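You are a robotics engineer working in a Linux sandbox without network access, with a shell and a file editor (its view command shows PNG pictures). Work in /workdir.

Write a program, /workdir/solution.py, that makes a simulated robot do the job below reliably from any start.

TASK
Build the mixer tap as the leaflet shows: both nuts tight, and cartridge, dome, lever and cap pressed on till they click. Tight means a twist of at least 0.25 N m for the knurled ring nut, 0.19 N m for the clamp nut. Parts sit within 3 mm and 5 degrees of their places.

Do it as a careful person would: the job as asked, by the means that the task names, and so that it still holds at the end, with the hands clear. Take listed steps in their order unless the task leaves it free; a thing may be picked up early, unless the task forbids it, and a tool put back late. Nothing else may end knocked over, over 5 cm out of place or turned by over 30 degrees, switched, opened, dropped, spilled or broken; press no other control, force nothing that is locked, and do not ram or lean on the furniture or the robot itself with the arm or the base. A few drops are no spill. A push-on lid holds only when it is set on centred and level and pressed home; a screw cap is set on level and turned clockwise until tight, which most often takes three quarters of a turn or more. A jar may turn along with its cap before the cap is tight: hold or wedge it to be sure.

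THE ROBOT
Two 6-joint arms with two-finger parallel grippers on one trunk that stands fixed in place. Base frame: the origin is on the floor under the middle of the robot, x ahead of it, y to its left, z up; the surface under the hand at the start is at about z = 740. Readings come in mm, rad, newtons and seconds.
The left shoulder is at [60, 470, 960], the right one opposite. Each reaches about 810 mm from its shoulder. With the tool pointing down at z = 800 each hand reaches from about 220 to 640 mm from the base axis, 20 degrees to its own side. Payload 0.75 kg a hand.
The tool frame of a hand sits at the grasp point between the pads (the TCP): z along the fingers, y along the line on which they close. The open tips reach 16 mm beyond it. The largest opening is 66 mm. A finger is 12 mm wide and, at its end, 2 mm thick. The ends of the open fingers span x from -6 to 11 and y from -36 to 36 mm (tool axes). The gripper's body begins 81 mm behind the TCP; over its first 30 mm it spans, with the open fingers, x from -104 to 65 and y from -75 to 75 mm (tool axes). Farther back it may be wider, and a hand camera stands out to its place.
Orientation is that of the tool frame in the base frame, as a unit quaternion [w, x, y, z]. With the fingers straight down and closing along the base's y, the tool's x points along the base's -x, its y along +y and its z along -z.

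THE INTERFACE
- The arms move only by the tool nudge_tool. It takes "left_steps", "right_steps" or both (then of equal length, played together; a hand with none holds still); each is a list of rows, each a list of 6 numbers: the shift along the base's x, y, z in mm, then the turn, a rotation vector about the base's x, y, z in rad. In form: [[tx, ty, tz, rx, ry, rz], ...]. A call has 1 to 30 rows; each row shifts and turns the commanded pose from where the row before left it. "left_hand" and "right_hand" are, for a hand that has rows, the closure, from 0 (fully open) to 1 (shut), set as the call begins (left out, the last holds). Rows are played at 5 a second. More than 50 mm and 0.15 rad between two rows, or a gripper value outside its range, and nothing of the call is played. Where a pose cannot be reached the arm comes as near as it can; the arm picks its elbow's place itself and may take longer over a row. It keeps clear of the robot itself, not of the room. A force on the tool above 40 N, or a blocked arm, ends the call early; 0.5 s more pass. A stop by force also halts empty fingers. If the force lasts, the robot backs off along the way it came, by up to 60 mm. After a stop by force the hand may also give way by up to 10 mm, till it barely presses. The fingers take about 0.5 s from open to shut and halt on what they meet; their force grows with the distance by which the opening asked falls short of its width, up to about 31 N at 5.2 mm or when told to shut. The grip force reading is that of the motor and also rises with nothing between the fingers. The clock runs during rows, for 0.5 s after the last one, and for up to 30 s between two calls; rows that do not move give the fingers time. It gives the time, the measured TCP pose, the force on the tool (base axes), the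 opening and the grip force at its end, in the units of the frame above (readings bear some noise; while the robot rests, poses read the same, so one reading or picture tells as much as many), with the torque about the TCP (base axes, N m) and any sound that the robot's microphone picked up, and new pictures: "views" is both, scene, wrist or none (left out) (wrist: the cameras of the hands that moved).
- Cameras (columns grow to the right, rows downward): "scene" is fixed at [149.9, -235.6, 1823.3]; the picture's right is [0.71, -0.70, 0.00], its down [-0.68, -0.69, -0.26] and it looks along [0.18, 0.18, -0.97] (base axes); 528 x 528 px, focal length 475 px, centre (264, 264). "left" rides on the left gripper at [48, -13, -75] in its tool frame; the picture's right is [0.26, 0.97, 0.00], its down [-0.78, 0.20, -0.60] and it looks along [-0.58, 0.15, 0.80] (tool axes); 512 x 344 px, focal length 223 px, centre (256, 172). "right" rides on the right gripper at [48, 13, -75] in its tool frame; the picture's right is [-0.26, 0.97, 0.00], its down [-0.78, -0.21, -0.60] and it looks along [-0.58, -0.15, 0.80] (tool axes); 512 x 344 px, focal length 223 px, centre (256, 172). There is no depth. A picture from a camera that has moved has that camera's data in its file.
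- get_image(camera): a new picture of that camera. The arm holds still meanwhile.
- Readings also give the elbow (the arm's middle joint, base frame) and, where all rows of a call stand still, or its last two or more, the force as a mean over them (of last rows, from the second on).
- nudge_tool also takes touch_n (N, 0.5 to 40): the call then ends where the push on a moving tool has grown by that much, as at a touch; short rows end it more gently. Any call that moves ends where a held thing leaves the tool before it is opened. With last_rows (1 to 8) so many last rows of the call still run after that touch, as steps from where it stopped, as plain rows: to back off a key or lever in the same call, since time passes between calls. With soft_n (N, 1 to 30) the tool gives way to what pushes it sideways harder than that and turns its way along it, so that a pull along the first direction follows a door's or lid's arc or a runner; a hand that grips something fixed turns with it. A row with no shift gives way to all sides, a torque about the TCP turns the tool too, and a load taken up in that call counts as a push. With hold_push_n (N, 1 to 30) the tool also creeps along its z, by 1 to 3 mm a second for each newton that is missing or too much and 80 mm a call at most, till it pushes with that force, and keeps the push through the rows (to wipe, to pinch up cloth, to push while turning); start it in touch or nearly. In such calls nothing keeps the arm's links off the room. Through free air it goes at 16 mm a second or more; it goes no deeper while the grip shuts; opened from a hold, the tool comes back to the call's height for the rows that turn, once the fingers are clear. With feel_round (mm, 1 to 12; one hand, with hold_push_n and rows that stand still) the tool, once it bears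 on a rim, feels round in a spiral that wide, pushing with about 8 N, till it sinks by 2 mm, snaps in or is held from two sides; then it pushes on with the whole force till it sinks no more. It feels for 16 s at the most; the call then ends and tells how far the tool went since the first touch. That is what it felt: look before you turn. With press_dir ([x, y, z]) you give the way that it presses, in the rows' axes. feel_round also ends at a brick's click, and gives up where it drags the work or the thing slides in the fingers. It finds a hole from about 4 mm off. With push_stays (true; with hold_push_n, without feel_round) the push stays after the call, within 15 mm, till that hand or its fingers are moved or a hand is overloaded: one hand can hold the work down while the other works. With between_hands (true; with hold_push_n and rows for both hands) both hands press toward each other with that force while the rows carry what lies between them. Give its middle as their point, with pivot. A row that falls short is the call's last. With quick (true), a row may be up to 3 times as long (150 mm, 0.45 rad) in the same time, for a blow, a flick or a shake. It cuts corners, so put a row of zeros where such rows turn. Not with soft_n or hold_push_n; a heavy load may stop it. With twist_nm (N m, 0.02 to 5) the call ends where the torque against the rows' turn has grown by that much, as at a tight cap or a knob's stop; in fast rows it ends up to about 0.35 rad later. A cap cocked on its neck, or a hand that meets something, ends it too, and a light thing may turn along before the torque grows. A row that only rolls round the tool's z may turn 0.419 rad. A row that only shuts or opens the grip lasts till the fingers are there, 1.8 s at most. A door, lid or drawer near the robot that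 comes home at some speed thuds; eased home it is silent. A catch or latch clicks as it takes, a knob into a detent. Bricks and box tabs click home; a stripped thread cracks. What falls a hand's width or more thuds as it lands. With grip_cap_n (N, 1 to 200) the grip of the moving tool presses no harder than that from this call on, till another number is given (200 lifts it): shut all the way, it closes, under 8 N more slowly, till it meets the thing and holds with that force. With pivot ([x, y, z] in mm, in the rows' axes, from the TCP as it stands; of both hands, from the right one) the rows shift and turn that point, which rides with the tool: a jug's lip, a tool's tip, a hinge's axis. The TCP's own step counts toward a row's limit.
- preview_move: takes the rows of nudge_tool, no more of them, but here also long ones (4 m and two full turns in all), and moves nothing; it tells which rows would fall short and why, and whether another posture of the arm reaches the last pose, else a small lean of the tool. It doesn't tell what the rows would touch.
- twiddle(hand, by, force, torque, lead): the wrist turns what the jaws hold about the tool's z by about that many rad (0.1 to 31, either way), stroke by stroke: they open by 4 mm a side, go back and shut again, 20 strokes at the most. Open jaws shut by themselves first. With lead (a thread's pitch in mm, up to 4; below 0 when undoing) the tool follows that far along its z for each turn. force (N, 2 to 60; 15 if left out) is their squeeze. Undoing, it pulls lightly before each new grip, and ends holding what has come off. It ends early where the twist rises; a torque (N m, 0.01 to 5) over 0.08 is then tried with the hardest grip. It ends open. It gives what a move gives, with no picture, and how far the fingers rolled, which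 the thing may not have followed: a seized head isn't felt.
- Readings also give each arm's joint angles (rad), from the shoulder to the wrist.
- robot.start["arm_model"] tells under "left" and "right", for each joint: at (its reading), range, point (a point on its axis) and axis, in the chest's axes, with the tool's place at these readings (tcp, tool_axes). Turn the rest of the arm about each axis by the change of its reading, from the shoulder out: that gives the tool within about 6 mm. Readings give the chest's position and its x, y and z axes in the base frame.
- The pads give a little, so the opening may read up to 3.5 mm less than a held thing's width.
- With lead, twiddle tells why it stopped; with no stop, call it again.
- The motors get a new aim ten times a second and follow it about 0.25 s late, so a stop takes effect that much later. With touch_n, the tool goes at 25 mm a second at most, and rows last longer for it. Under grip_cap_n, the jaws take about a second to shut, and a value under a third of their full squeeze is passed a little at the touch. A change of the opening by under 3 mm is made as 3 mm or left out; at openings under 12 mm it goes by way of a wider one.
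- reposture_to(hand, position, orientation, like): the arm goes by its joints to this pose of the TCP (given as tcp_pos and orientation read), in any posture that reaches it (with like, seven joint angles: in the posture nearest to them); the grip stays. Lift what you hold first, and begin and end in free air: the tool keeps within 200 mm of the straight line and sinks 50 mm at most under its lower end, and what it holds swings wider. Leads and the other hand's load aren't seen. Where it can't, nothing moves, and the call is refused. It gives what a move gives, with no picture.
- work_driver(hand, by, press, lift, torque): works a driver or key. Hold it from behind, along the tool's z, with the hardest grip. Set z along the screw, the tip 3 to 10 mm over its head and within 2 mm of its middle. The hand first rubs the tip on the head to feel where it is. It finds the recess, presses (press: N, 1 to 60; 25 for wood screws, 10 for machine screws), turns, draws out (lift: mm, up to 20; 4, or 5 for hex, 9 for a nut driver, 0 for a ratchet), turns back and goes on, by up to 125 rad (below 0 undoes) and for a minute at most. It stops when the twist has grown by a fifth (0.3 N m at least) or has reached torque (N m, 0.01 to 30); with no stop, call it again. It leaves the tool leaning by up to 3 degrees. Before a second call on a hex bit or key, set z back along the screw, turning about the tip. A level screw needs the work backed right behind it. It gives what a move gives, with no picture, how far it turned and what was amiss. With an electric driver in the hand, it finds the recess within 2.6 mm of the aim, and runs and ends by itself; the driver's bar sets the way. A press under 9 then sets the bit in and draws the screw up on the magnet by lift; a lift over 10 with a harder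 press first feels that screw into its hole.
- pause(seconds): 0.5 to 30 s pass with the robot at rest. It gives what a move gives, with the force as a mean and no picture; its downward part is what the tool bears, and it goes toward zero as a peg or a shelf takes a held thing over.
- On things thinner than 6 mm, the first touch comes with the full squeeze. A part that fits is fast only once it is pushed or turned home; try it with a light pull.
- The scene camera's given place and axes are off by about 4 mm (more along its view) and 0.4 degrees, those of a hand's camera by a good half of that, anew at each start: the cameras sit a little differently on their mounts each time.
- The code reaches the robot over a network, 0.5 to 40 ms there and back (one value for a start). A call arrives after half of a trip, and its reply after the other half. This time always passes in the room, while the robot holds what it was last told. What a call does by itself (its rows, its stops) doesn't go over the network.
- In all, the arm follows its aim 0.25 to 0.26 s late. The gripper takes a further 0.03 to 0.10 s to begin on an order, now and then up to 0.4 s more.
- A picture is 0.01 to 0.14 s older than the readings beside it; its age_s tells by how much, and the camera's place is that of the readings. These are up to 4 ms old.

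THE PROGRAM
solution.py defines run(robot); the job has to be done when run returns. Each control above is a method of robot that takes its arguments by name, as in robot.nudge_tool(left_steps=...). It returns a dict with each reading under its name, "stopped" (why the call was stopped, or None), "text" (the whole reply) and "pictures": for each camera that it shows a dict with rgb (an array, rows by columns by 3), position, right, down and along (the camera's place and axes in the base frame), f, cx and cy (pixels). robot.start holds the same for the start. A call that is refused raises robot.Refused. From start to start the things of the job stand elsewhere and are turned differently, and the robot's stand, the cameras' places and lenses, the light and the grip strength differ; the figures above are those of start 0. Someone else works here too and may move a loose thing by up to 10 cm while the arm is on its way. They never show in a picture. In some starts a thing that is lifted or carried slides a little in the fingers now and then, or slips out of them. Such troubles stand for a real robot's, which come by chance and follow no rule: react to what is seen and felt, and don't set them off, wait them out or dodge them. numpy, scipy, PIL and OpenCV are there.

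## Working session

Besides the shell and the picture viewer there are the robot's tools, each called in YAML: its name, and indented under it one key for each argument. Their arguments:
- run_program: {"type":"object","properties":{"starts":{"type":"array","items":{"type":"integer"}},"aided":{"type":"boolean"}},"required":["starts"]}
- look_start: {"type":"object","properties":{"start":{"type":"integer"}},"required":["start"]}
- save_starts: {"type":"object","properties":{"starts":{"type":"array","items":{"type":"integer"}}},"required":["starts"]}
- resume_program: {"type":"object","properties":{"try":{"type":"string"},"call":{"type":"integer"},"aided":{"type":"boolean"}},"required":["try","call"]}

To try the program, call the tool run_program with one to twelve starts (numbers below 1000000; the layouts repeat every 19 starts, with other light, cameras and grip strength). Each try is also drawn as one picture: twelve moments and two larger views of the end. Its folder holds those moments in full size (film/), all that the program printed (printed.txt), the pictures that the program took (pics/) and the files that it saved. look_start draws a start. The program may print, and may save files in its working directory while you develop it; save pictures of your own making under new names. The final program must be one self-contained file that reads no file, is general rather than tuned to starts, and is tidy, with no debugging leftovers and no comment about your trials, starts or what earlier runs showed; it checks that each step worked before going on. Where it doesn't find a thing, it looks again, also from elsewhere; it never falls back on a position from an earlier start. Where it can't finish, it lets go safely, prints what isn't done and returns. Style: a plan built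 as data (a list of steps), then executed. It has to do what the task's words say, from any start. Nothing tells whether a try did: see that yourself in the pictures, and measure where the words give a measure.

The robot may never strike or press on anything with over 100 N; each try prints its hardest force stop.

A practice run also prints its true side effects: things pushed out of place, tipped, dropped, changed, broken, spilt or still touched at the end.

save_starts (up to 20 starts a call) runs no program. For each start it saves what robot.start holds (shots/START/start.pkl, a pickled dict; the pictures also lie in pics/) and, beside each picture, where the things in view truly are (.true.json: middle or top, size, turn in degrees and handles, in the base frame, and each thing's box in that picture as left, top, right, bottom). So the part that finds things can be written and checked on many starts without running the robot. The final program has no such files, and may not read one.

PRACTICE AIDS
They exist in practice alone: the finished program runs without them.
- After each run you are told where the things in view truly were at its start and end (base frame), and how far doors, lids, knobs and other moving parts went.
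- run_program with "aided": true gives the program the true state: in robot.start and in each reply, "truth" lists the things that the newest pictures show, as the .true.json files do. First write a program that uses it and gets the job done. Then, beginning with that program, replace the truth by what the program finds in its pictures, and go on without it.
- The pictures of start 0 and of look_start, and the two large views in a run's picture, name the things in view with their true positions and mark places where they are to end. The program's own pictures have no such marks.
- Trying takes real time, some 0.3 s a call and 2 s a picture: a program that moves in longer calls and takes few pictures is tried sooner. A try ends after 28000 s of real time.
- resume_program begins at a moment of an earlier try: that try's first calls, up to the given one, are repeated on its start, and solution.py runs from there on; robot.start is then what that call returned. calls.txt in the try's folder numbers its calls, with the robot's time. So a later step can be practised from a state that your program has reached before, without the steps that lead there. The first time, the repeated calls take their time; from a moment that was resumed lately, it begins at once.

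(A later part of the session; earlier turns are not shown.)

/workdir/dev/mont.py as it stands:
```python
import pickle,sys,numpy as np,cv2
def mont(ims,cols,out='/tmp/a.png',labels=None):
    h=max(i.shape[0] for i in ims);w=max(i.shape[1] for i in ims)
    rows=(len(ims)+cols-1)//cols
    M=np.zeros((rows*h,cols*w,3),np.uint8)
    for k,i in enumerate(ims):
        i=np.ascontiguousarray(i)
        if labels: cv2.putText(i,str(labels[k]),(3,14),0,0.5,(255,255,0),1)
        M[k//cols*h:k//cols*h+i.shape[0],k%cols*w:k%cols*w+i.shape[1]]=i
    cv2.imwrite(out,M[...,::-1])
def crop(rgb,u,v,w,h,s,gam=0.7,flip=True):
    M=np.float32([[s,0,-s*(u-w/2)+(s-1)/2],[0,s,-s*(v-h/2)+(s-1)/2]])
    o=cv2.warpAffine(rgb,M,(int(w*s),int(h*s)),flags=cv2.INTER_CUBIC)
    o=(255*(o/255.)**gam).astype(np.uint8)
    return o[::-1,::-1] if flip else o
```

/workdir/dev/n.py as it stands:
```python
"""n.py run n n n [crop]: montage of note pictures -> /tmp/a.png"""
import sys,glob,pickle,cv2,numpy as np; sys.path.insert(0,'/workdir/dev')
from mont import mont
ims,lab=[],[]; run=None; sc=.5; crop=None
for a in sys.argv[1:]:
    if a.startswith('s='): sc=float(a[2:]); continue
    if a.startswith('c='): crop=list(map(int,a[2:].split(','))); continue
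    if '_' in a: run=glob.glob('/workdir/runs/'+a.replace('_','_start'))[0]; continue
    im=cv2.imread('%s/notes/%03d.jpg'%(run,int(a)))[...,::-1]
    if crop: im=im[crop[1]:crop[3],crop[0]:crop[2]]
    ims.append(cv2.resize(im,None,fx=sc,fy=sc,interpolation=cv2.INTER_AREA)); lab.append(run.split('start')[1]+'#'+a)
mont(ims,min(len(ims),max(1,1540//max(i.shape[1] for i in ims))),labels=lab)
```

```bash
cd /workdir; sed -n '/STEP fit the spout/,/STEP tighten the clamp/p' runs/033_start34/log.txt | cut -c1-170 | grep -v "^[0-9.]* \(at\|down\|see\) "
```

```text
379.3 STEP fit the spout (6) cpu 40 calls 196
379.3 pick right spout (0 0 255) [522.3 -178.6 789.1] tilt 1.00 slant 1.00 
399.3 set down spout [607.3 -366.1 743.3] tilt 6.88 slant 6.88 
409.9 load spout 54.70 0.71 [0.6 0.2 -0.0] [0.2 0.6 1.6] #28 T[616.0 -274.0 787.0] t7 y178
417.7 pick right spout (0 25 75) [609.1 -301.0 769.0] tilt 6.88 slant 26.79 
440.6 load spout 54.90 0.30 [-1.9 0.2 -1.8] [0.9 -4.7 2.4] #31 T[405.0 6.0 930.0] t7 y-92
440.6 body 0.64 [-0.0 -0.4 -0.0] -0.40 #32 T[491.0 1.0 820.0] t0 y-90
447.6 over right 24.72 [-1.3 -1.3 133.7 -0.2 -0.3] 
449.1 lower 122.72 [0.3 1.2 129.8 0.5 -0.3] [-2.6 -1.6 3.2] 
450.6 wiggle 9 [-1.9 -4.4 117.7 -1.3 0.8] [-6.3 -6.6 -2.2] 
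452.1 lower 106.66 [0.2 0.5 109.7 0.2 -0.1] [8.3 8.2 -3.7] 
453.6 lower 98.66 [-0.7 -0.2 99.0 -0.1 0.0] [-11.5 -11.0 -3.9] 
455.2 lower 88.03 [-0.0 0.5 92.1 -0.1 -0.3] [0.3 0.2 1.9] 
456.7 lower 81.14 [0.1 0.9 81.3 0.1 -0.3] [-1.6 -1.5 -1.0] 
458.2 lower 70.25 [0.3 1.2 74.3 0.1 -0.1] [0.4 0.5 1.7] 
459.7 lower 63.25 [0.1 1.1 67.4 -0.0 -0.1] [0.2 0.2 1.5] 
461.2 lower 56.44 [0.2 1.2 61.1 0.2 -0.2] [-0.2 0.2 2.1] 
462.8 lower 50.06 [0.3 1.3 54.4 0.2 -0.2] [0.7 0.8 1.0] 
464.3 lower 43.36 [0.4 1.1 46.0 0.0 -0.2] [2.3 1.5 1.0] 
465.8 lower 36 [0.3 1.4 39.2 0.1 -0.0] [-1.0 -1.0 1.6] 
473.2 seated? spout 0.34 [0.5 0.1 38.1] #33 T[405.0 5.0 823.0] t1 y-93
473.2 STEP fit the upper slide ring (7) cpu 42 calls 251
473.2 pick left slide ring (0 20 0) [509.6 206.6 766.6] tilt 0.01 slant 20.01 
496.9 load slide ring 53.90 0.48 [-0.6 -0.4 0.9] [0.1 -0.5 -0.4] #35 T[490.0 1.0 905.0] t0 y-135
496.9 body 0.76 [0.2 0.2 0.0] -0.03 #36 T[491.0 1.0 820.0] t0 y-90
504.0 over left 19.00 [0.4 -1.3 134.3 -0.2 0.5] 
505.5 lower 123.33 [1.5 1.2 121.7 0.1 0.1] [13.8 -16.0 -0.5] 
507.0 lower 110.74 [0.4 0.3 108.4 0.1 -0.3] [0.9 -1.5 2.9] 
508.5 lower 97.44 [0.6 -0.0 96.7 0.1 -0.2] [1.9 -2.0 4.1] 
509.6 lower 92 [1.7 -1.0 94.2 -0.4 -0.4] [4.7 -6.0 9.3] 
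514.7 seated? slide ring 0.46 [0.2 -0.0 94.5] #37 T[492.0 1.0 854.0] t1 y-135
514.7 STEP start the ring nut (8) cpu 43 calls 277
514.7 pick left ring nut (0 20 0) [359.8 284.8 762.0] tilt 0.03 slant 19.98 
537.5 load ring nut 54.80 0.44 [-0.7 -0.1 0.6] [-0.0 -1.9 0.1] #39 T[489.0 1.0 908.0] t0 y-138
537.5 body 0.65 [-0.1 0.1 0.0] -0.12 #40 T[491.0 1.0 820.0] t0 y-90
539.0 over left 18.21 [0.3 -0.6 135.0 -0.3 0.0] 
540.5 lower 123.99 [0.4 1.6 120.1 0.2 0.1] [-10.3 11.9 -1.2] 
542.0 lower 109.09 [1.2 0.3 111.0 -0.1 -0.2] [-5.3 6.8 2.8] 
543.4 lower 103.50 [1.1 -0.6 105.0 0.1 -0.0] [1.2 -1.6 7.5] 
545.3 started 36 [0.4 -0.8 104.8 -0.2 -0.1] [-13.2 13.0 1.1] 
549.5 STEP tighten the ring nut (9) cpu 44 calls 295
552.7 body 0.68 [-0.3 0.3 0.0] -0.05 #41 T[491.0 1.0 820.0] t0 y-90
565.5 turn 36 108 of 108 slant 29.98 twist 0.02 (-0.18 -0.11 0.16) [-14.3 11.2 0.4] [0.3 0.3 -0.1] None 
568.5 body 0.64 [0.5 0.5 -0.0] -0.36 #42 T[491.0 1.0 820.0] t0 y-90
580.6 turn 144 108 of 108 slant 30.16 twist -0.05 (0.07 -0.17 0.13) [-13.8 10.4 0.1] [-0.1 -0.1 0.2] None 
583.5 body 0.63 [-0.3 -0.1 0.0] -0.32 #43 T[491.0 1.0 820.0] t0 y-90
595.6 turn 252 108 of 108 slant 30.15 twist -0.01 (-0.01 -0.24 0.13) [-14.2 10.1 0.5] [0.0 -0.5 0.6] None 
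598.5 body 0.64 [0.2 -0.3 0.0] -0.31 #44 T[491.0 1.0 820.0] t0 y-90
609.4 turn 360 108 of 108 slant 30.23 twist 0.00 (-0.09 -0.09 0.15) [-12.4 9.7 -0.1] [-0.3 -0.6 -0.5] None 
612.4 body 0.64 [-0.0 -0.1 -0.0] -0.24 #45 T[491.0 1.0 820.0] t0 y-90
624.0 turn 468 108 of 108 slant 30.15 twist -0.02 (-0.05 -0.21 0.11) [-12.3 8.6 -0.3] [-0.0 -0.3 -0.6] None 
627.0 body 0.64 [0.0 0.2 -0.0] -0.26 #46 T[491.0 1.0 820.0] t0 y-90
639.8 turn 576 108 of 108 slant 30.30 twist 0.01 (0.02 -0.15 0.14) [-13.7 10.4 0.6] [-0.1 -0.6 -0.8] None 
642.7 body 0.62 [0.0 -0.2 -0.0] -0.10 #47 T[491.0 1.0 820.0] t0 y-90
654.0 turn 684 108 of 108 slant 30.13 twist 0.01 (-0.01 -0.16 0.15) [-13.4 10.1 -0.3] [0.1 -0.2 -0.7] None 
656.9 body 0.64 [-0.0 0.2 -0.0] -0.21 #48 T[491.0 1.0 820.0] t0 y-90
668.2 turn 792 108 of 108 slant 30.05 twist 0.04 (-0.12 -0.25 0.13) [-15.1 10.7 -0.2] [0.1 -0.7 -0.1] None 
671.2 body 0.67 [-0.1 -0.1 -0.0] -0.21 #49 T[491.0 1.0 820.0] t0 y-90
682.2 turn 900 108 of 108 slant 30.07 twist -0.02 (-0.08 -0.33 0.13) [-14.6 11.0 0.6] [0.3 -0.5 -0.7] None 
685.2 body 0.66 [0.2 -0.4 0.0] -0.27 #50 T[491.0 1.0 820.0] t0 y-90
696.2    !! stopped in row 14 (left hand): the torque grew by the amount asked; the commanded pose is now the measured one 
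696.2 turn 1008 78 of 108 slant 29.89 twist -0.02 (0.06 0.26 -0.33) [8.0 -6.0 4.1] [0.7 -1.0 -0.3] stopped in row 14 (left hand): the torque grew by the amount asked; the
697.5 turn 1008 84 of 108 slant 30.46 twist 0.32 (-0.05 -0.37 0.49) [-9.1 6.2 0.0] [0.3 -0.7 -0.1] None 
698.9 turn 1008 90 of 108 slant 30.28 twist 0.38 (-0.03 -0.26 0.48) [-9.5 6.3 1.7] [0.1 -0.1 -0.1] None 
700.2 turn 1008 96 of 108 slant 30.02 twist 0.23 (0.04 -0.29 0.32) [-13.7 10.6 1.6] [0.1 1.0 -0.4] None 
701.5 turn 1008 102 of 108 slant 30.15 twist 0.38 (-0.16 -0.25 0.55) [-13.9 9.4 0.0] [0.1 0.3 -0.4] None 
702.4 turn 1008 108 of 108 slant 30.03 twist 0.47 (0.04 -0.16 0.65) [-13.8 9.8 0.0] [0.4 1.3 -0.3] None 
705.3 body 0.64 [-0.1 0.2 0.0] -0.20 #51 T[491.0 1.0 820.0] t0 y-90
715.2    !! stopped in row 2 (left hand): the torque grew by the amount asked; the commanded pose is now the measured one 
715.2 turn 1116 0 of 108 slant 29.73 twist -0.02 (-0.29 -0.06 -0.44) [-7.2 12.6 -1.9] [0.4 0.2 0.9] stopped in row 2 (left hand): the torque grew by the amount asked; the
716.5 turn 1116 6 of 108 slant 30.53 twist 0.40 (0.20 -0.07 0.33) [9.1 -14.0 -0.4] [0.8 -0.1 0.4] None 
717.8 turn 1116 12 of 108 slant 30.57 twist 0.42 (0.38 0.02 0.35) [9.3 -15.6 0.0] [-0.4 0.1 -0.2] None 
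719.2 turn 1116 18 of 108 slant 30.25 twist 0.66 (0.42 0.01 0.68) [8.4 -13.8 0.4] [-0.7 0.1 -0.3] None 
723.4 STEP press in the cartridge (10) cpu 47 calls 378
723.4 pick right cartridge (0 25 0) [445.1 -157.2 780.0] tilt 0.00 slant 25.00 
745.9 load cartridge 22.70 0.58 [0.7 0.1 -1.5] [0.0 -1.9 -0.0] #53 T[492.0 0.0 937.0] t0 y-111
745.9 body 0.57 [-1.4 -1.2 0.0] 1.60 #54 T[491.0 1.0 820.0] t0 y-90
747.4 over right 23.06 [-0.4 0.2 134.9 0.2 0.1] 
749.0 lower 123.88 [1.2 0.3 123.5 0.2 -0.0] [1.1 1.5 2.6] 
750.5 lower 112.48 [1.3 -0.1 112.5 -0.0 -0.0] [2.2 2.3 3.2] 
751.8 lower 105.50 [1.4 0.5 109.7 0.1 -0.4] [12.9 13.4 3.6] 
753.3 press 8 [0.8 0.1 105.4 -0.2 0.1] [-3.9 -4.2 4.8] 
754.9 press 14 [0.9 0.2 103.5 -0.1 0.1] [1.8 1.7 13.5] 
756.4    !! heard: snap None 
756.4 press 20 [0.5 -0.2 99.3 -0.4 0.2] [3.6 4.6 19.5] 
761.0 seated? cartridge 0.59 [0.9 0.4 98.5] #55 T[491.0 1.0 888.0] t1 y-109
761.0 STEP start the clamp nut (11) cpu 48 calls 399
761.0 pick left clamp nut (0 25 0) [434.9 303.8 769.0] tilt 0.01 slant 25.00 
786.0 load clamp nut 47.70 0.44 [0.4 -0.3 -1.0] [-0.1 -0.2 0.4] #57 T[490.0 0.0 950.0] t0 y129
786.0 body 0.41 [-0.0 1.7 0.0] -2.08 #58 T[491.0 1.0 820.0] t0 y-90
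787.7 over left 24.54 [0.5 -0.0 172.6 -0.1 -0.0] 
789.3 lower 161.64 [0.8 0.4 162.8 -0.2 -0.1] [11.7 -14.2 1.4] 
790.8 lower 151.75 [0.9 0.9 151.1 0.3 -0.1] [-4.3 5.4 1.0] 
792.3 lower 140.11 [1.1 -0.1 141.8 0.1 -0.2] [1.5 -1.3 2.7] 
793.8 lower 130.83 [1.1 0.0 132.0 0.1 -0.2] [1.3 -1.2 2.8] 
795.4 lower 121.02 [1.2 -0.2 121.7 0.0 -0.2] [1.3 -0.9 4.5] 
797.7 started 48 [1.3 -0.4 121.9 -0.3 -0.2] [-11.3 10.4 -1.4] 
802.5 STEP tighten the clamp nut (12) cpu 49 calls 420
```

```bash
cd /workdir; sed -n '/STEP tighten the clamp/,$p' runs/033_start34/log.txt | cut -c1-140 | grep -v "^[0-9.]* \(at\|down\|see\) " | head -64; ls -la --time-style=full-iso runs/033_start34/m{0,5,10,13}.pkl runs/033_start34/log.txt| cut -c24-; python3 dev/n.py 033_34 31 33 54 58 59 033_32 9 12 033_31 12 17
```

```text
802.5 STEP tighten the clamp nut (12) cpu 49 calls 420
805.9 body 0.25 [2.7 -1.1 0.0] -2.19 #59 T[491.0 1.0 820.0] t0 y-90
824.4 turn 48 108 of 108 slant 35.16 twist 0.03 (-0.05 -0.06 0.15) [-13.0 8.1 0.3] [-1.5 -1.4 0.9] None 
827.4 body 0.28 [-1.0 0.6 -0.0] -0.47 #60 T[491.0 1.0 820.0] t0 y-90
839.1 turn 156 108 of 108 slant 34.99 twist 0.08 (0.18 0.08 0.18) [-12.3 8.0 -0.6] [0.0 0.6 0.5] None 
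842.1 body 0.27 [0.1 -0.1 -0.0] -0.38 #61 T[491.0 0.0 820.0] t0 y-90
853.0 turn 264 108 of 108 slant 34.98 twist 0.08 (-0.05 -0.01 0.20) [-11.3 8.0 -0.1] [-0.4 -0.4 0.5] None 
856.0 body 0.25 [-0.2 0.2 0.0] -0.39 #62 T[491.0 0.0 820.0] t0 y-90
870.2 turn 372 108 of 108 slant 34.98 twist 0.05 (-0.09 -0.05 0.15) [-11.6 7.2 0.3] [-0.2 -0.4 1.4] None 
873.2 body 0.29 [0.1 0.1 -0.0] -0.40 #63 T[491.0 0.0 820.0] t0 y-90
884.5 turn 480 108 of 108 slant 34.82 twist 0.10 (-0.09 -0.01 0.15) [-11.3 8.6 -0.4] [-0.0 -0.2 0.6] None 
887.5 body 0.28 [-0.0 0.0 0.0] -0.39 #64 T[491.0 0.0 820.0] t0 y-90
899.2 turn 588 108 of 108 slant 34.90 twist 0.07 (0.18 0.10 0.13) [-6.6 4.0 0.3] [-0.3 -0.1 -0.4] None 
902.2 body 0.27 [0.0 -0.2 -0.0] -0.40 #65 T[491.0 1.0 820.0] t0 y-90
914.3 turn 696 108 of 108 slant 34.98 twist 0.07 (-0.05 -0.03 0.17) [-13.2 9.8 -0.4] [0.0 0.3 1.0] None 
917.2 body 0.29 [-0.1 0.2 -0.0] -0.26 #66 T[491.0 1.0 820.0] t0 y-90
929.0 turn 804 108 of 108 slant 35.18 twist 0.02 (-0.17 -0.06 0.16) [-13.6 8.9 0.0] [-0.3 -1.7 -0.1] None 
932.0 body 0.27 [0.2 -0.3 -0.0] -0.47 #67 T[491.0 0.0 820.0] t0 y-90
942.9 turn 912 108 of 108 slant 34.77 twist 0.09 (-0.11 -0.02 0.13) [-13.1 9.3 0.1] [-0.2 -0.6 0.9] None 
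945.9 body 0.28 [-0.0 0.0 0.0] -0.30 #68 T[491.0 0.0 820.0] t0 y-90
956.2    !! stopped in row 14 (left hand): the torque grew by the amount asked; the commanded pose is now the measured one 
956.2 turn 1020 78 of 108 slant 35.21 twist -0.02 (0.10 0.35 -0.20) [6.0 -5.2 4.8] [0.3 -0.8 0.6] stopped in row 14 (left hand): the torque 
957.5 turn 1020 84 of 108 slant 35.65 twist 0.31 (-0.08 -0.31 0.73) [-8.6 5.5 1.1] [0.7 -1.8 0.4] None 
958.8 turn 1020 90 of 108 slant 35.74 twist 0.19 (-0.03 -0.33 0.53) [-6.2 2.7 -0.4] [0.2 -3.5 -0.0] None 
960.1 turn 1020 96 of 108 slant 35.48 twist 0.17 (-0.07 -0.33 0.51) [-8.0 5.3 0.2] [-0.2 -2.6 -0.2] None 
961.5 turn 1020 102 of 108 slant 35.30 twist 0.36 (0.19 -0.13 0.71) [-7.8 4.3 2.5] [0.1 -0.8 0.2] None 
962.4 turn 1020 108 of 108 slant 35.56 twist 0.24 (0.01 -0.28 0.69) [-11.9 8.2 0.1] [-0.4 -1.7 0.2] None 
965.3 body 0.24 [0.1 -0.5 0.0] -0.55 #69 T[491.0 0.0 820.0] t0 y-90
965.3 TROUBLE the tap is not where it was 
975.5 body 0.63 [0.2 -0.5 0.0] 0.14 #70 T[491.0 0.0 820.0] t0 y-90
987.5    !! stopped in row 3 (left hand): the torque grew by the amount asked; the commanded pose is now the measured one 
987.5 turn 1128 6 of 108 slant 34.90 twist -0.02 (-0.34 0.08 -0.36) [-4.9 10.3 -0.1] [-2.8 0.5 -0.8] stopped in row 3 (left hand): the torqu
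988.9 turn 1128 12 of 108 slant 34.59 twist 0.45 (0.49 0.01 0.85) [4.4 -11.0 0.2] [-2.1 0.3 -0.9] None 
990.2 turn 1128 18 of 108 slant 35.04 twist 0.45 (0.26 0.09 0.57) [8.1 -13.6 -0.8] [0.3 0.4 -1.0] None 
991.5 turn 1128 24 of 108 slant 35.47 twist 0.30 (0.39 -0.02 0.47) [13.4 -17.7 0.3] [2.9 -0.4 -0.9] None 
992.8 turn 1128 30 of 108 slant 35.64 twist 0.44 (0.18 -0.09 0.52) [12.9 -15.7 0.1] [3.3 -0.7 -1.2] None 
996.1    !! stopped in row 10 (left hand): the torque grew by the amount asked; the commanded pose is now the measured one 
996.1 turn 1128 78 of 108 slant 35.14 twist -0.02 (-0.02 0.22 -0.35) [9.5 -6.8 2.5] [0.1 -5.4 -2.5] stopped in row 10 (left hand): the torqu
997.4 turn 1128 84 of 108 slant 35.35 twist 0.29 (0.06 -0.51 0.56) [-9.0 4.6 -0.2] [-3.8 -1.3 -2.0] None 
998.8 turn 1128 90 of 108 slant 35.58 twist 0.23 (-0.10 -0.21 0.39) [-6.3 2.4 0.3] [-4.6 -3.9 -1.8] None 
1000.1 turn 1128 96 of 108 slant 35.55 twist 0.32 (-0.06 -0.37 0.61) [-6.8 0.1 0.4] [-5.7 -5.8 -1.6] None 
1001.4 turn 1128 102 of 108 slant 35.37 twist 0.36 (-0.12 -0.22 0.55) [-8.4 1.7 -0.5] [-8.0 -7.5 -1.7] None 
1002.8 turn 1128 108 of 108 slant 35.40 twist 0.14 (-0.25 -0.29 0.31) [-9.5 1.3 -0.1] [-10.2 -10.1 -1.2] None 
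1005.8 body 0.06 [-0.3 0.5 0.0] 2.32 #71 T[484.0 4.0 820.0] t0 y-95
1005.8 TROUBLE the tap is not where it was 
1014.2 body 0.60 [-6.6 3.8 0.0] 0.26 #72 T[484.0 4.0 820.0] t0 y-95
1023.6    !! stopped in row 3 (left hand): the torque grew by the amount asked; the commanded pose is now the measured one 
1023.6 turn 1236 12 of 108 slant 30.33 twist -0.02 (-0.26 -0.09 -0.23) [-4.1 8.9 -4.9] [3.9 0.4 0.8] stopped in row 3 (left hand): the torqu
1024.9 turn 1236 18 of 108 slant 30.67 twist 0.51 (0.29 -0.07 0.73) [12.4 -16.5 -3.2] [2.6 -0.3 0.6] None 
1026.2 turn 1236 24 of 108 slant 30.69 twist 0.59 (0.20 -0.02 0.71) [13.7 -19.2 -2.1] [1.7 -1.7 0.4] None 
1030.6 STEP fit the limiter ring (13) cpu 53 calls 542
1030.6 pick right limiter ring (0 25 0) [309.6 -60.3 744.0] tilt 0.00 slant 25.00 
1061.5 load limiter ring 30.70 0.64 [0.2 -0.1 -0.1] [0.2 -1.8 -0.6] #74 T[483.0 6.0 944.0] t1 y176
1061.5 body 0.64 [-4.1 -1.0 0.0] -2.14 #75 T[481.0 3.0 820.0] t0 y-98
1064.1 over right 23.56 [0.1 -0.1 174.0 -0.0 0.2] 
1064.1 TROUBLE the limiter ring does not go on 
1066.0 set down limiter ring [476.2 -122.4 756.0] tilt 0.00 slant 25.00 
1071.5 load limiter ring 30.70 0.73 [0.1 -0.2 -0.4] [-0.0 0.4 0.1] #76 T[484.0 -117.0 781.0] t1 y176
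1081.5 pick right limiter ring (0 25 0) [476.5 -121.4 760.0] tilt 0.00 slant 25.00 
1099.6 load limiter ring 30.50 0.56 [-0.7 -0.3 -0.3] [0.0 -1.0 -0.2] #79 T[481.0 4.0 944.0] t0 y-172
1099.6 body 0.67 [-0.1 -0.3 0.0] -8.11 #80 T[481.0 3.0 820.0] t0 y-98
1104.3 over right 23.73 [-0.1 -0.4 170.9 -0.3 -0.1] 
1104.3 TROUBLE the limiter ring does not go on 
1106.2 set down limiter ring [452.2 -122.4 756.0] tilt 0.00 slant 25.00 
t   22414 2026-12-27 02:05:53.221367139 +0000 runs/033_start34/log.txt
t  520958 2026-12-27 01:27:49.761463886 +0000 runs/033_start34/m0.pkl
t 4939634 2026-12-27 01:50:24.143655407 +0000 runs/033_start34/m10.pkl
t 4988724 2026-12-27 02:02:08.311623783 +0000 runs/033_start34/m13.pkl
t 4907900 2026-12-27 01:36:05.267693978 +0000 runs/033_start34/m5.pkl
```

View /tmp/a.png

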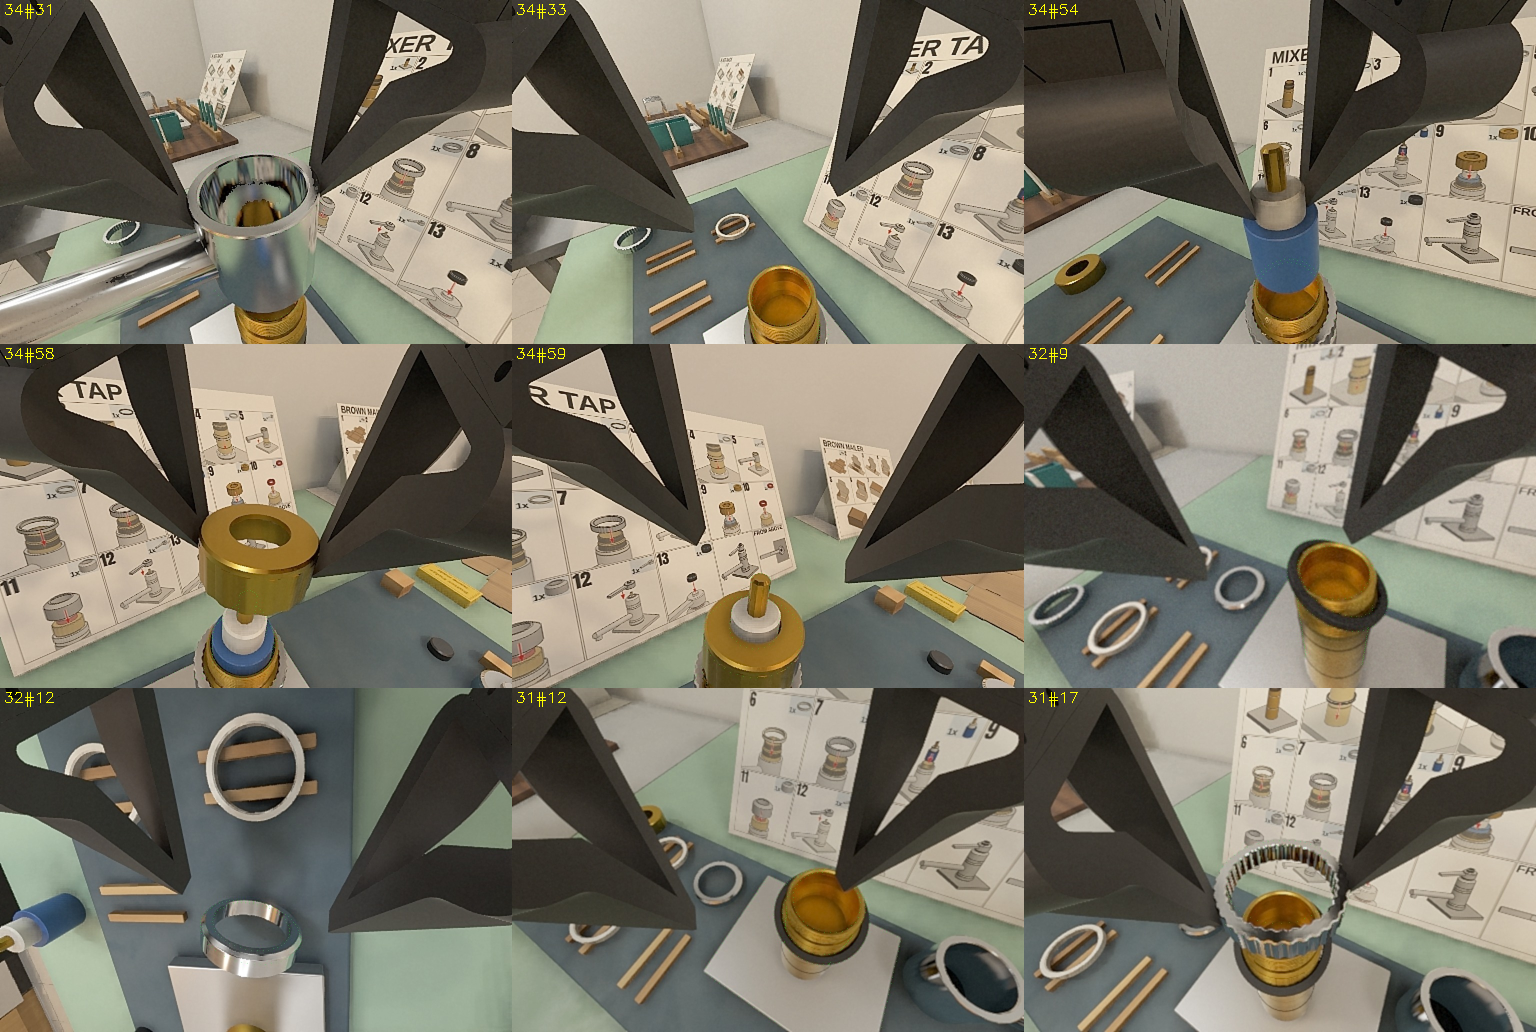

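```bash
cd /workdir; wc -l src/*.py dev/*.py; ls runs | tail -20
```

```text
    94 src/a_base.py
   191 src/b_shapes.py
    66 src/c_models.py
   116 src/d_vision.py
    91 src/e_kin.py
    95 src/f_fit.py
   215 src/g_arm.py
    84 src/h_space.py
   238 src/i_find.py
   116 src/j_grasp.py
   305 src/k_bench.py
   404 src/l_build.py
    22 dev/b0.py
   123 dev/ba.py
    55 dev/cal0.py
    71 dev/cal1.py
    51 dev/cal2.py
     4 dev/callno.py
     6 dev/ed.py
    13 dev/g0.py
    37 dev/geo0.py
    81 dev/h.py
     7 dev/ih.py
    20 dev/k0.py
    16 dev/k1.py
    13 dev/k2.py
    20 dev/k3.py
    32 dev/k4.py
    26 dev/k5.py
    22 dev/k6.py
    15 dev/k7.py
    65 dev/lib0.py
    15 dev/mont.py
    12 dev/n.py
    11 dev/plot.py
    18 dev/rf.py
    33 dev/s0.py
    14 dev/s1.py
     9 dev/s2.py
    38 dev/s3.py
    10 dev/s4.py
     4 dev/src.py
     9 dev/sv.py
    20 dev/tr.py
    60 dev/v0.py
   168 dev/x.py
  3135 total
026_start12
027_start12
028_start12
029_start12
030_start19
030_start20
030_start21
030_start22
030_start23
030_start24
030_start25
030_start26
030_start27
030_start28
031_start29
031_start31
032_start31
033_start31
033_start32
033_start34
```

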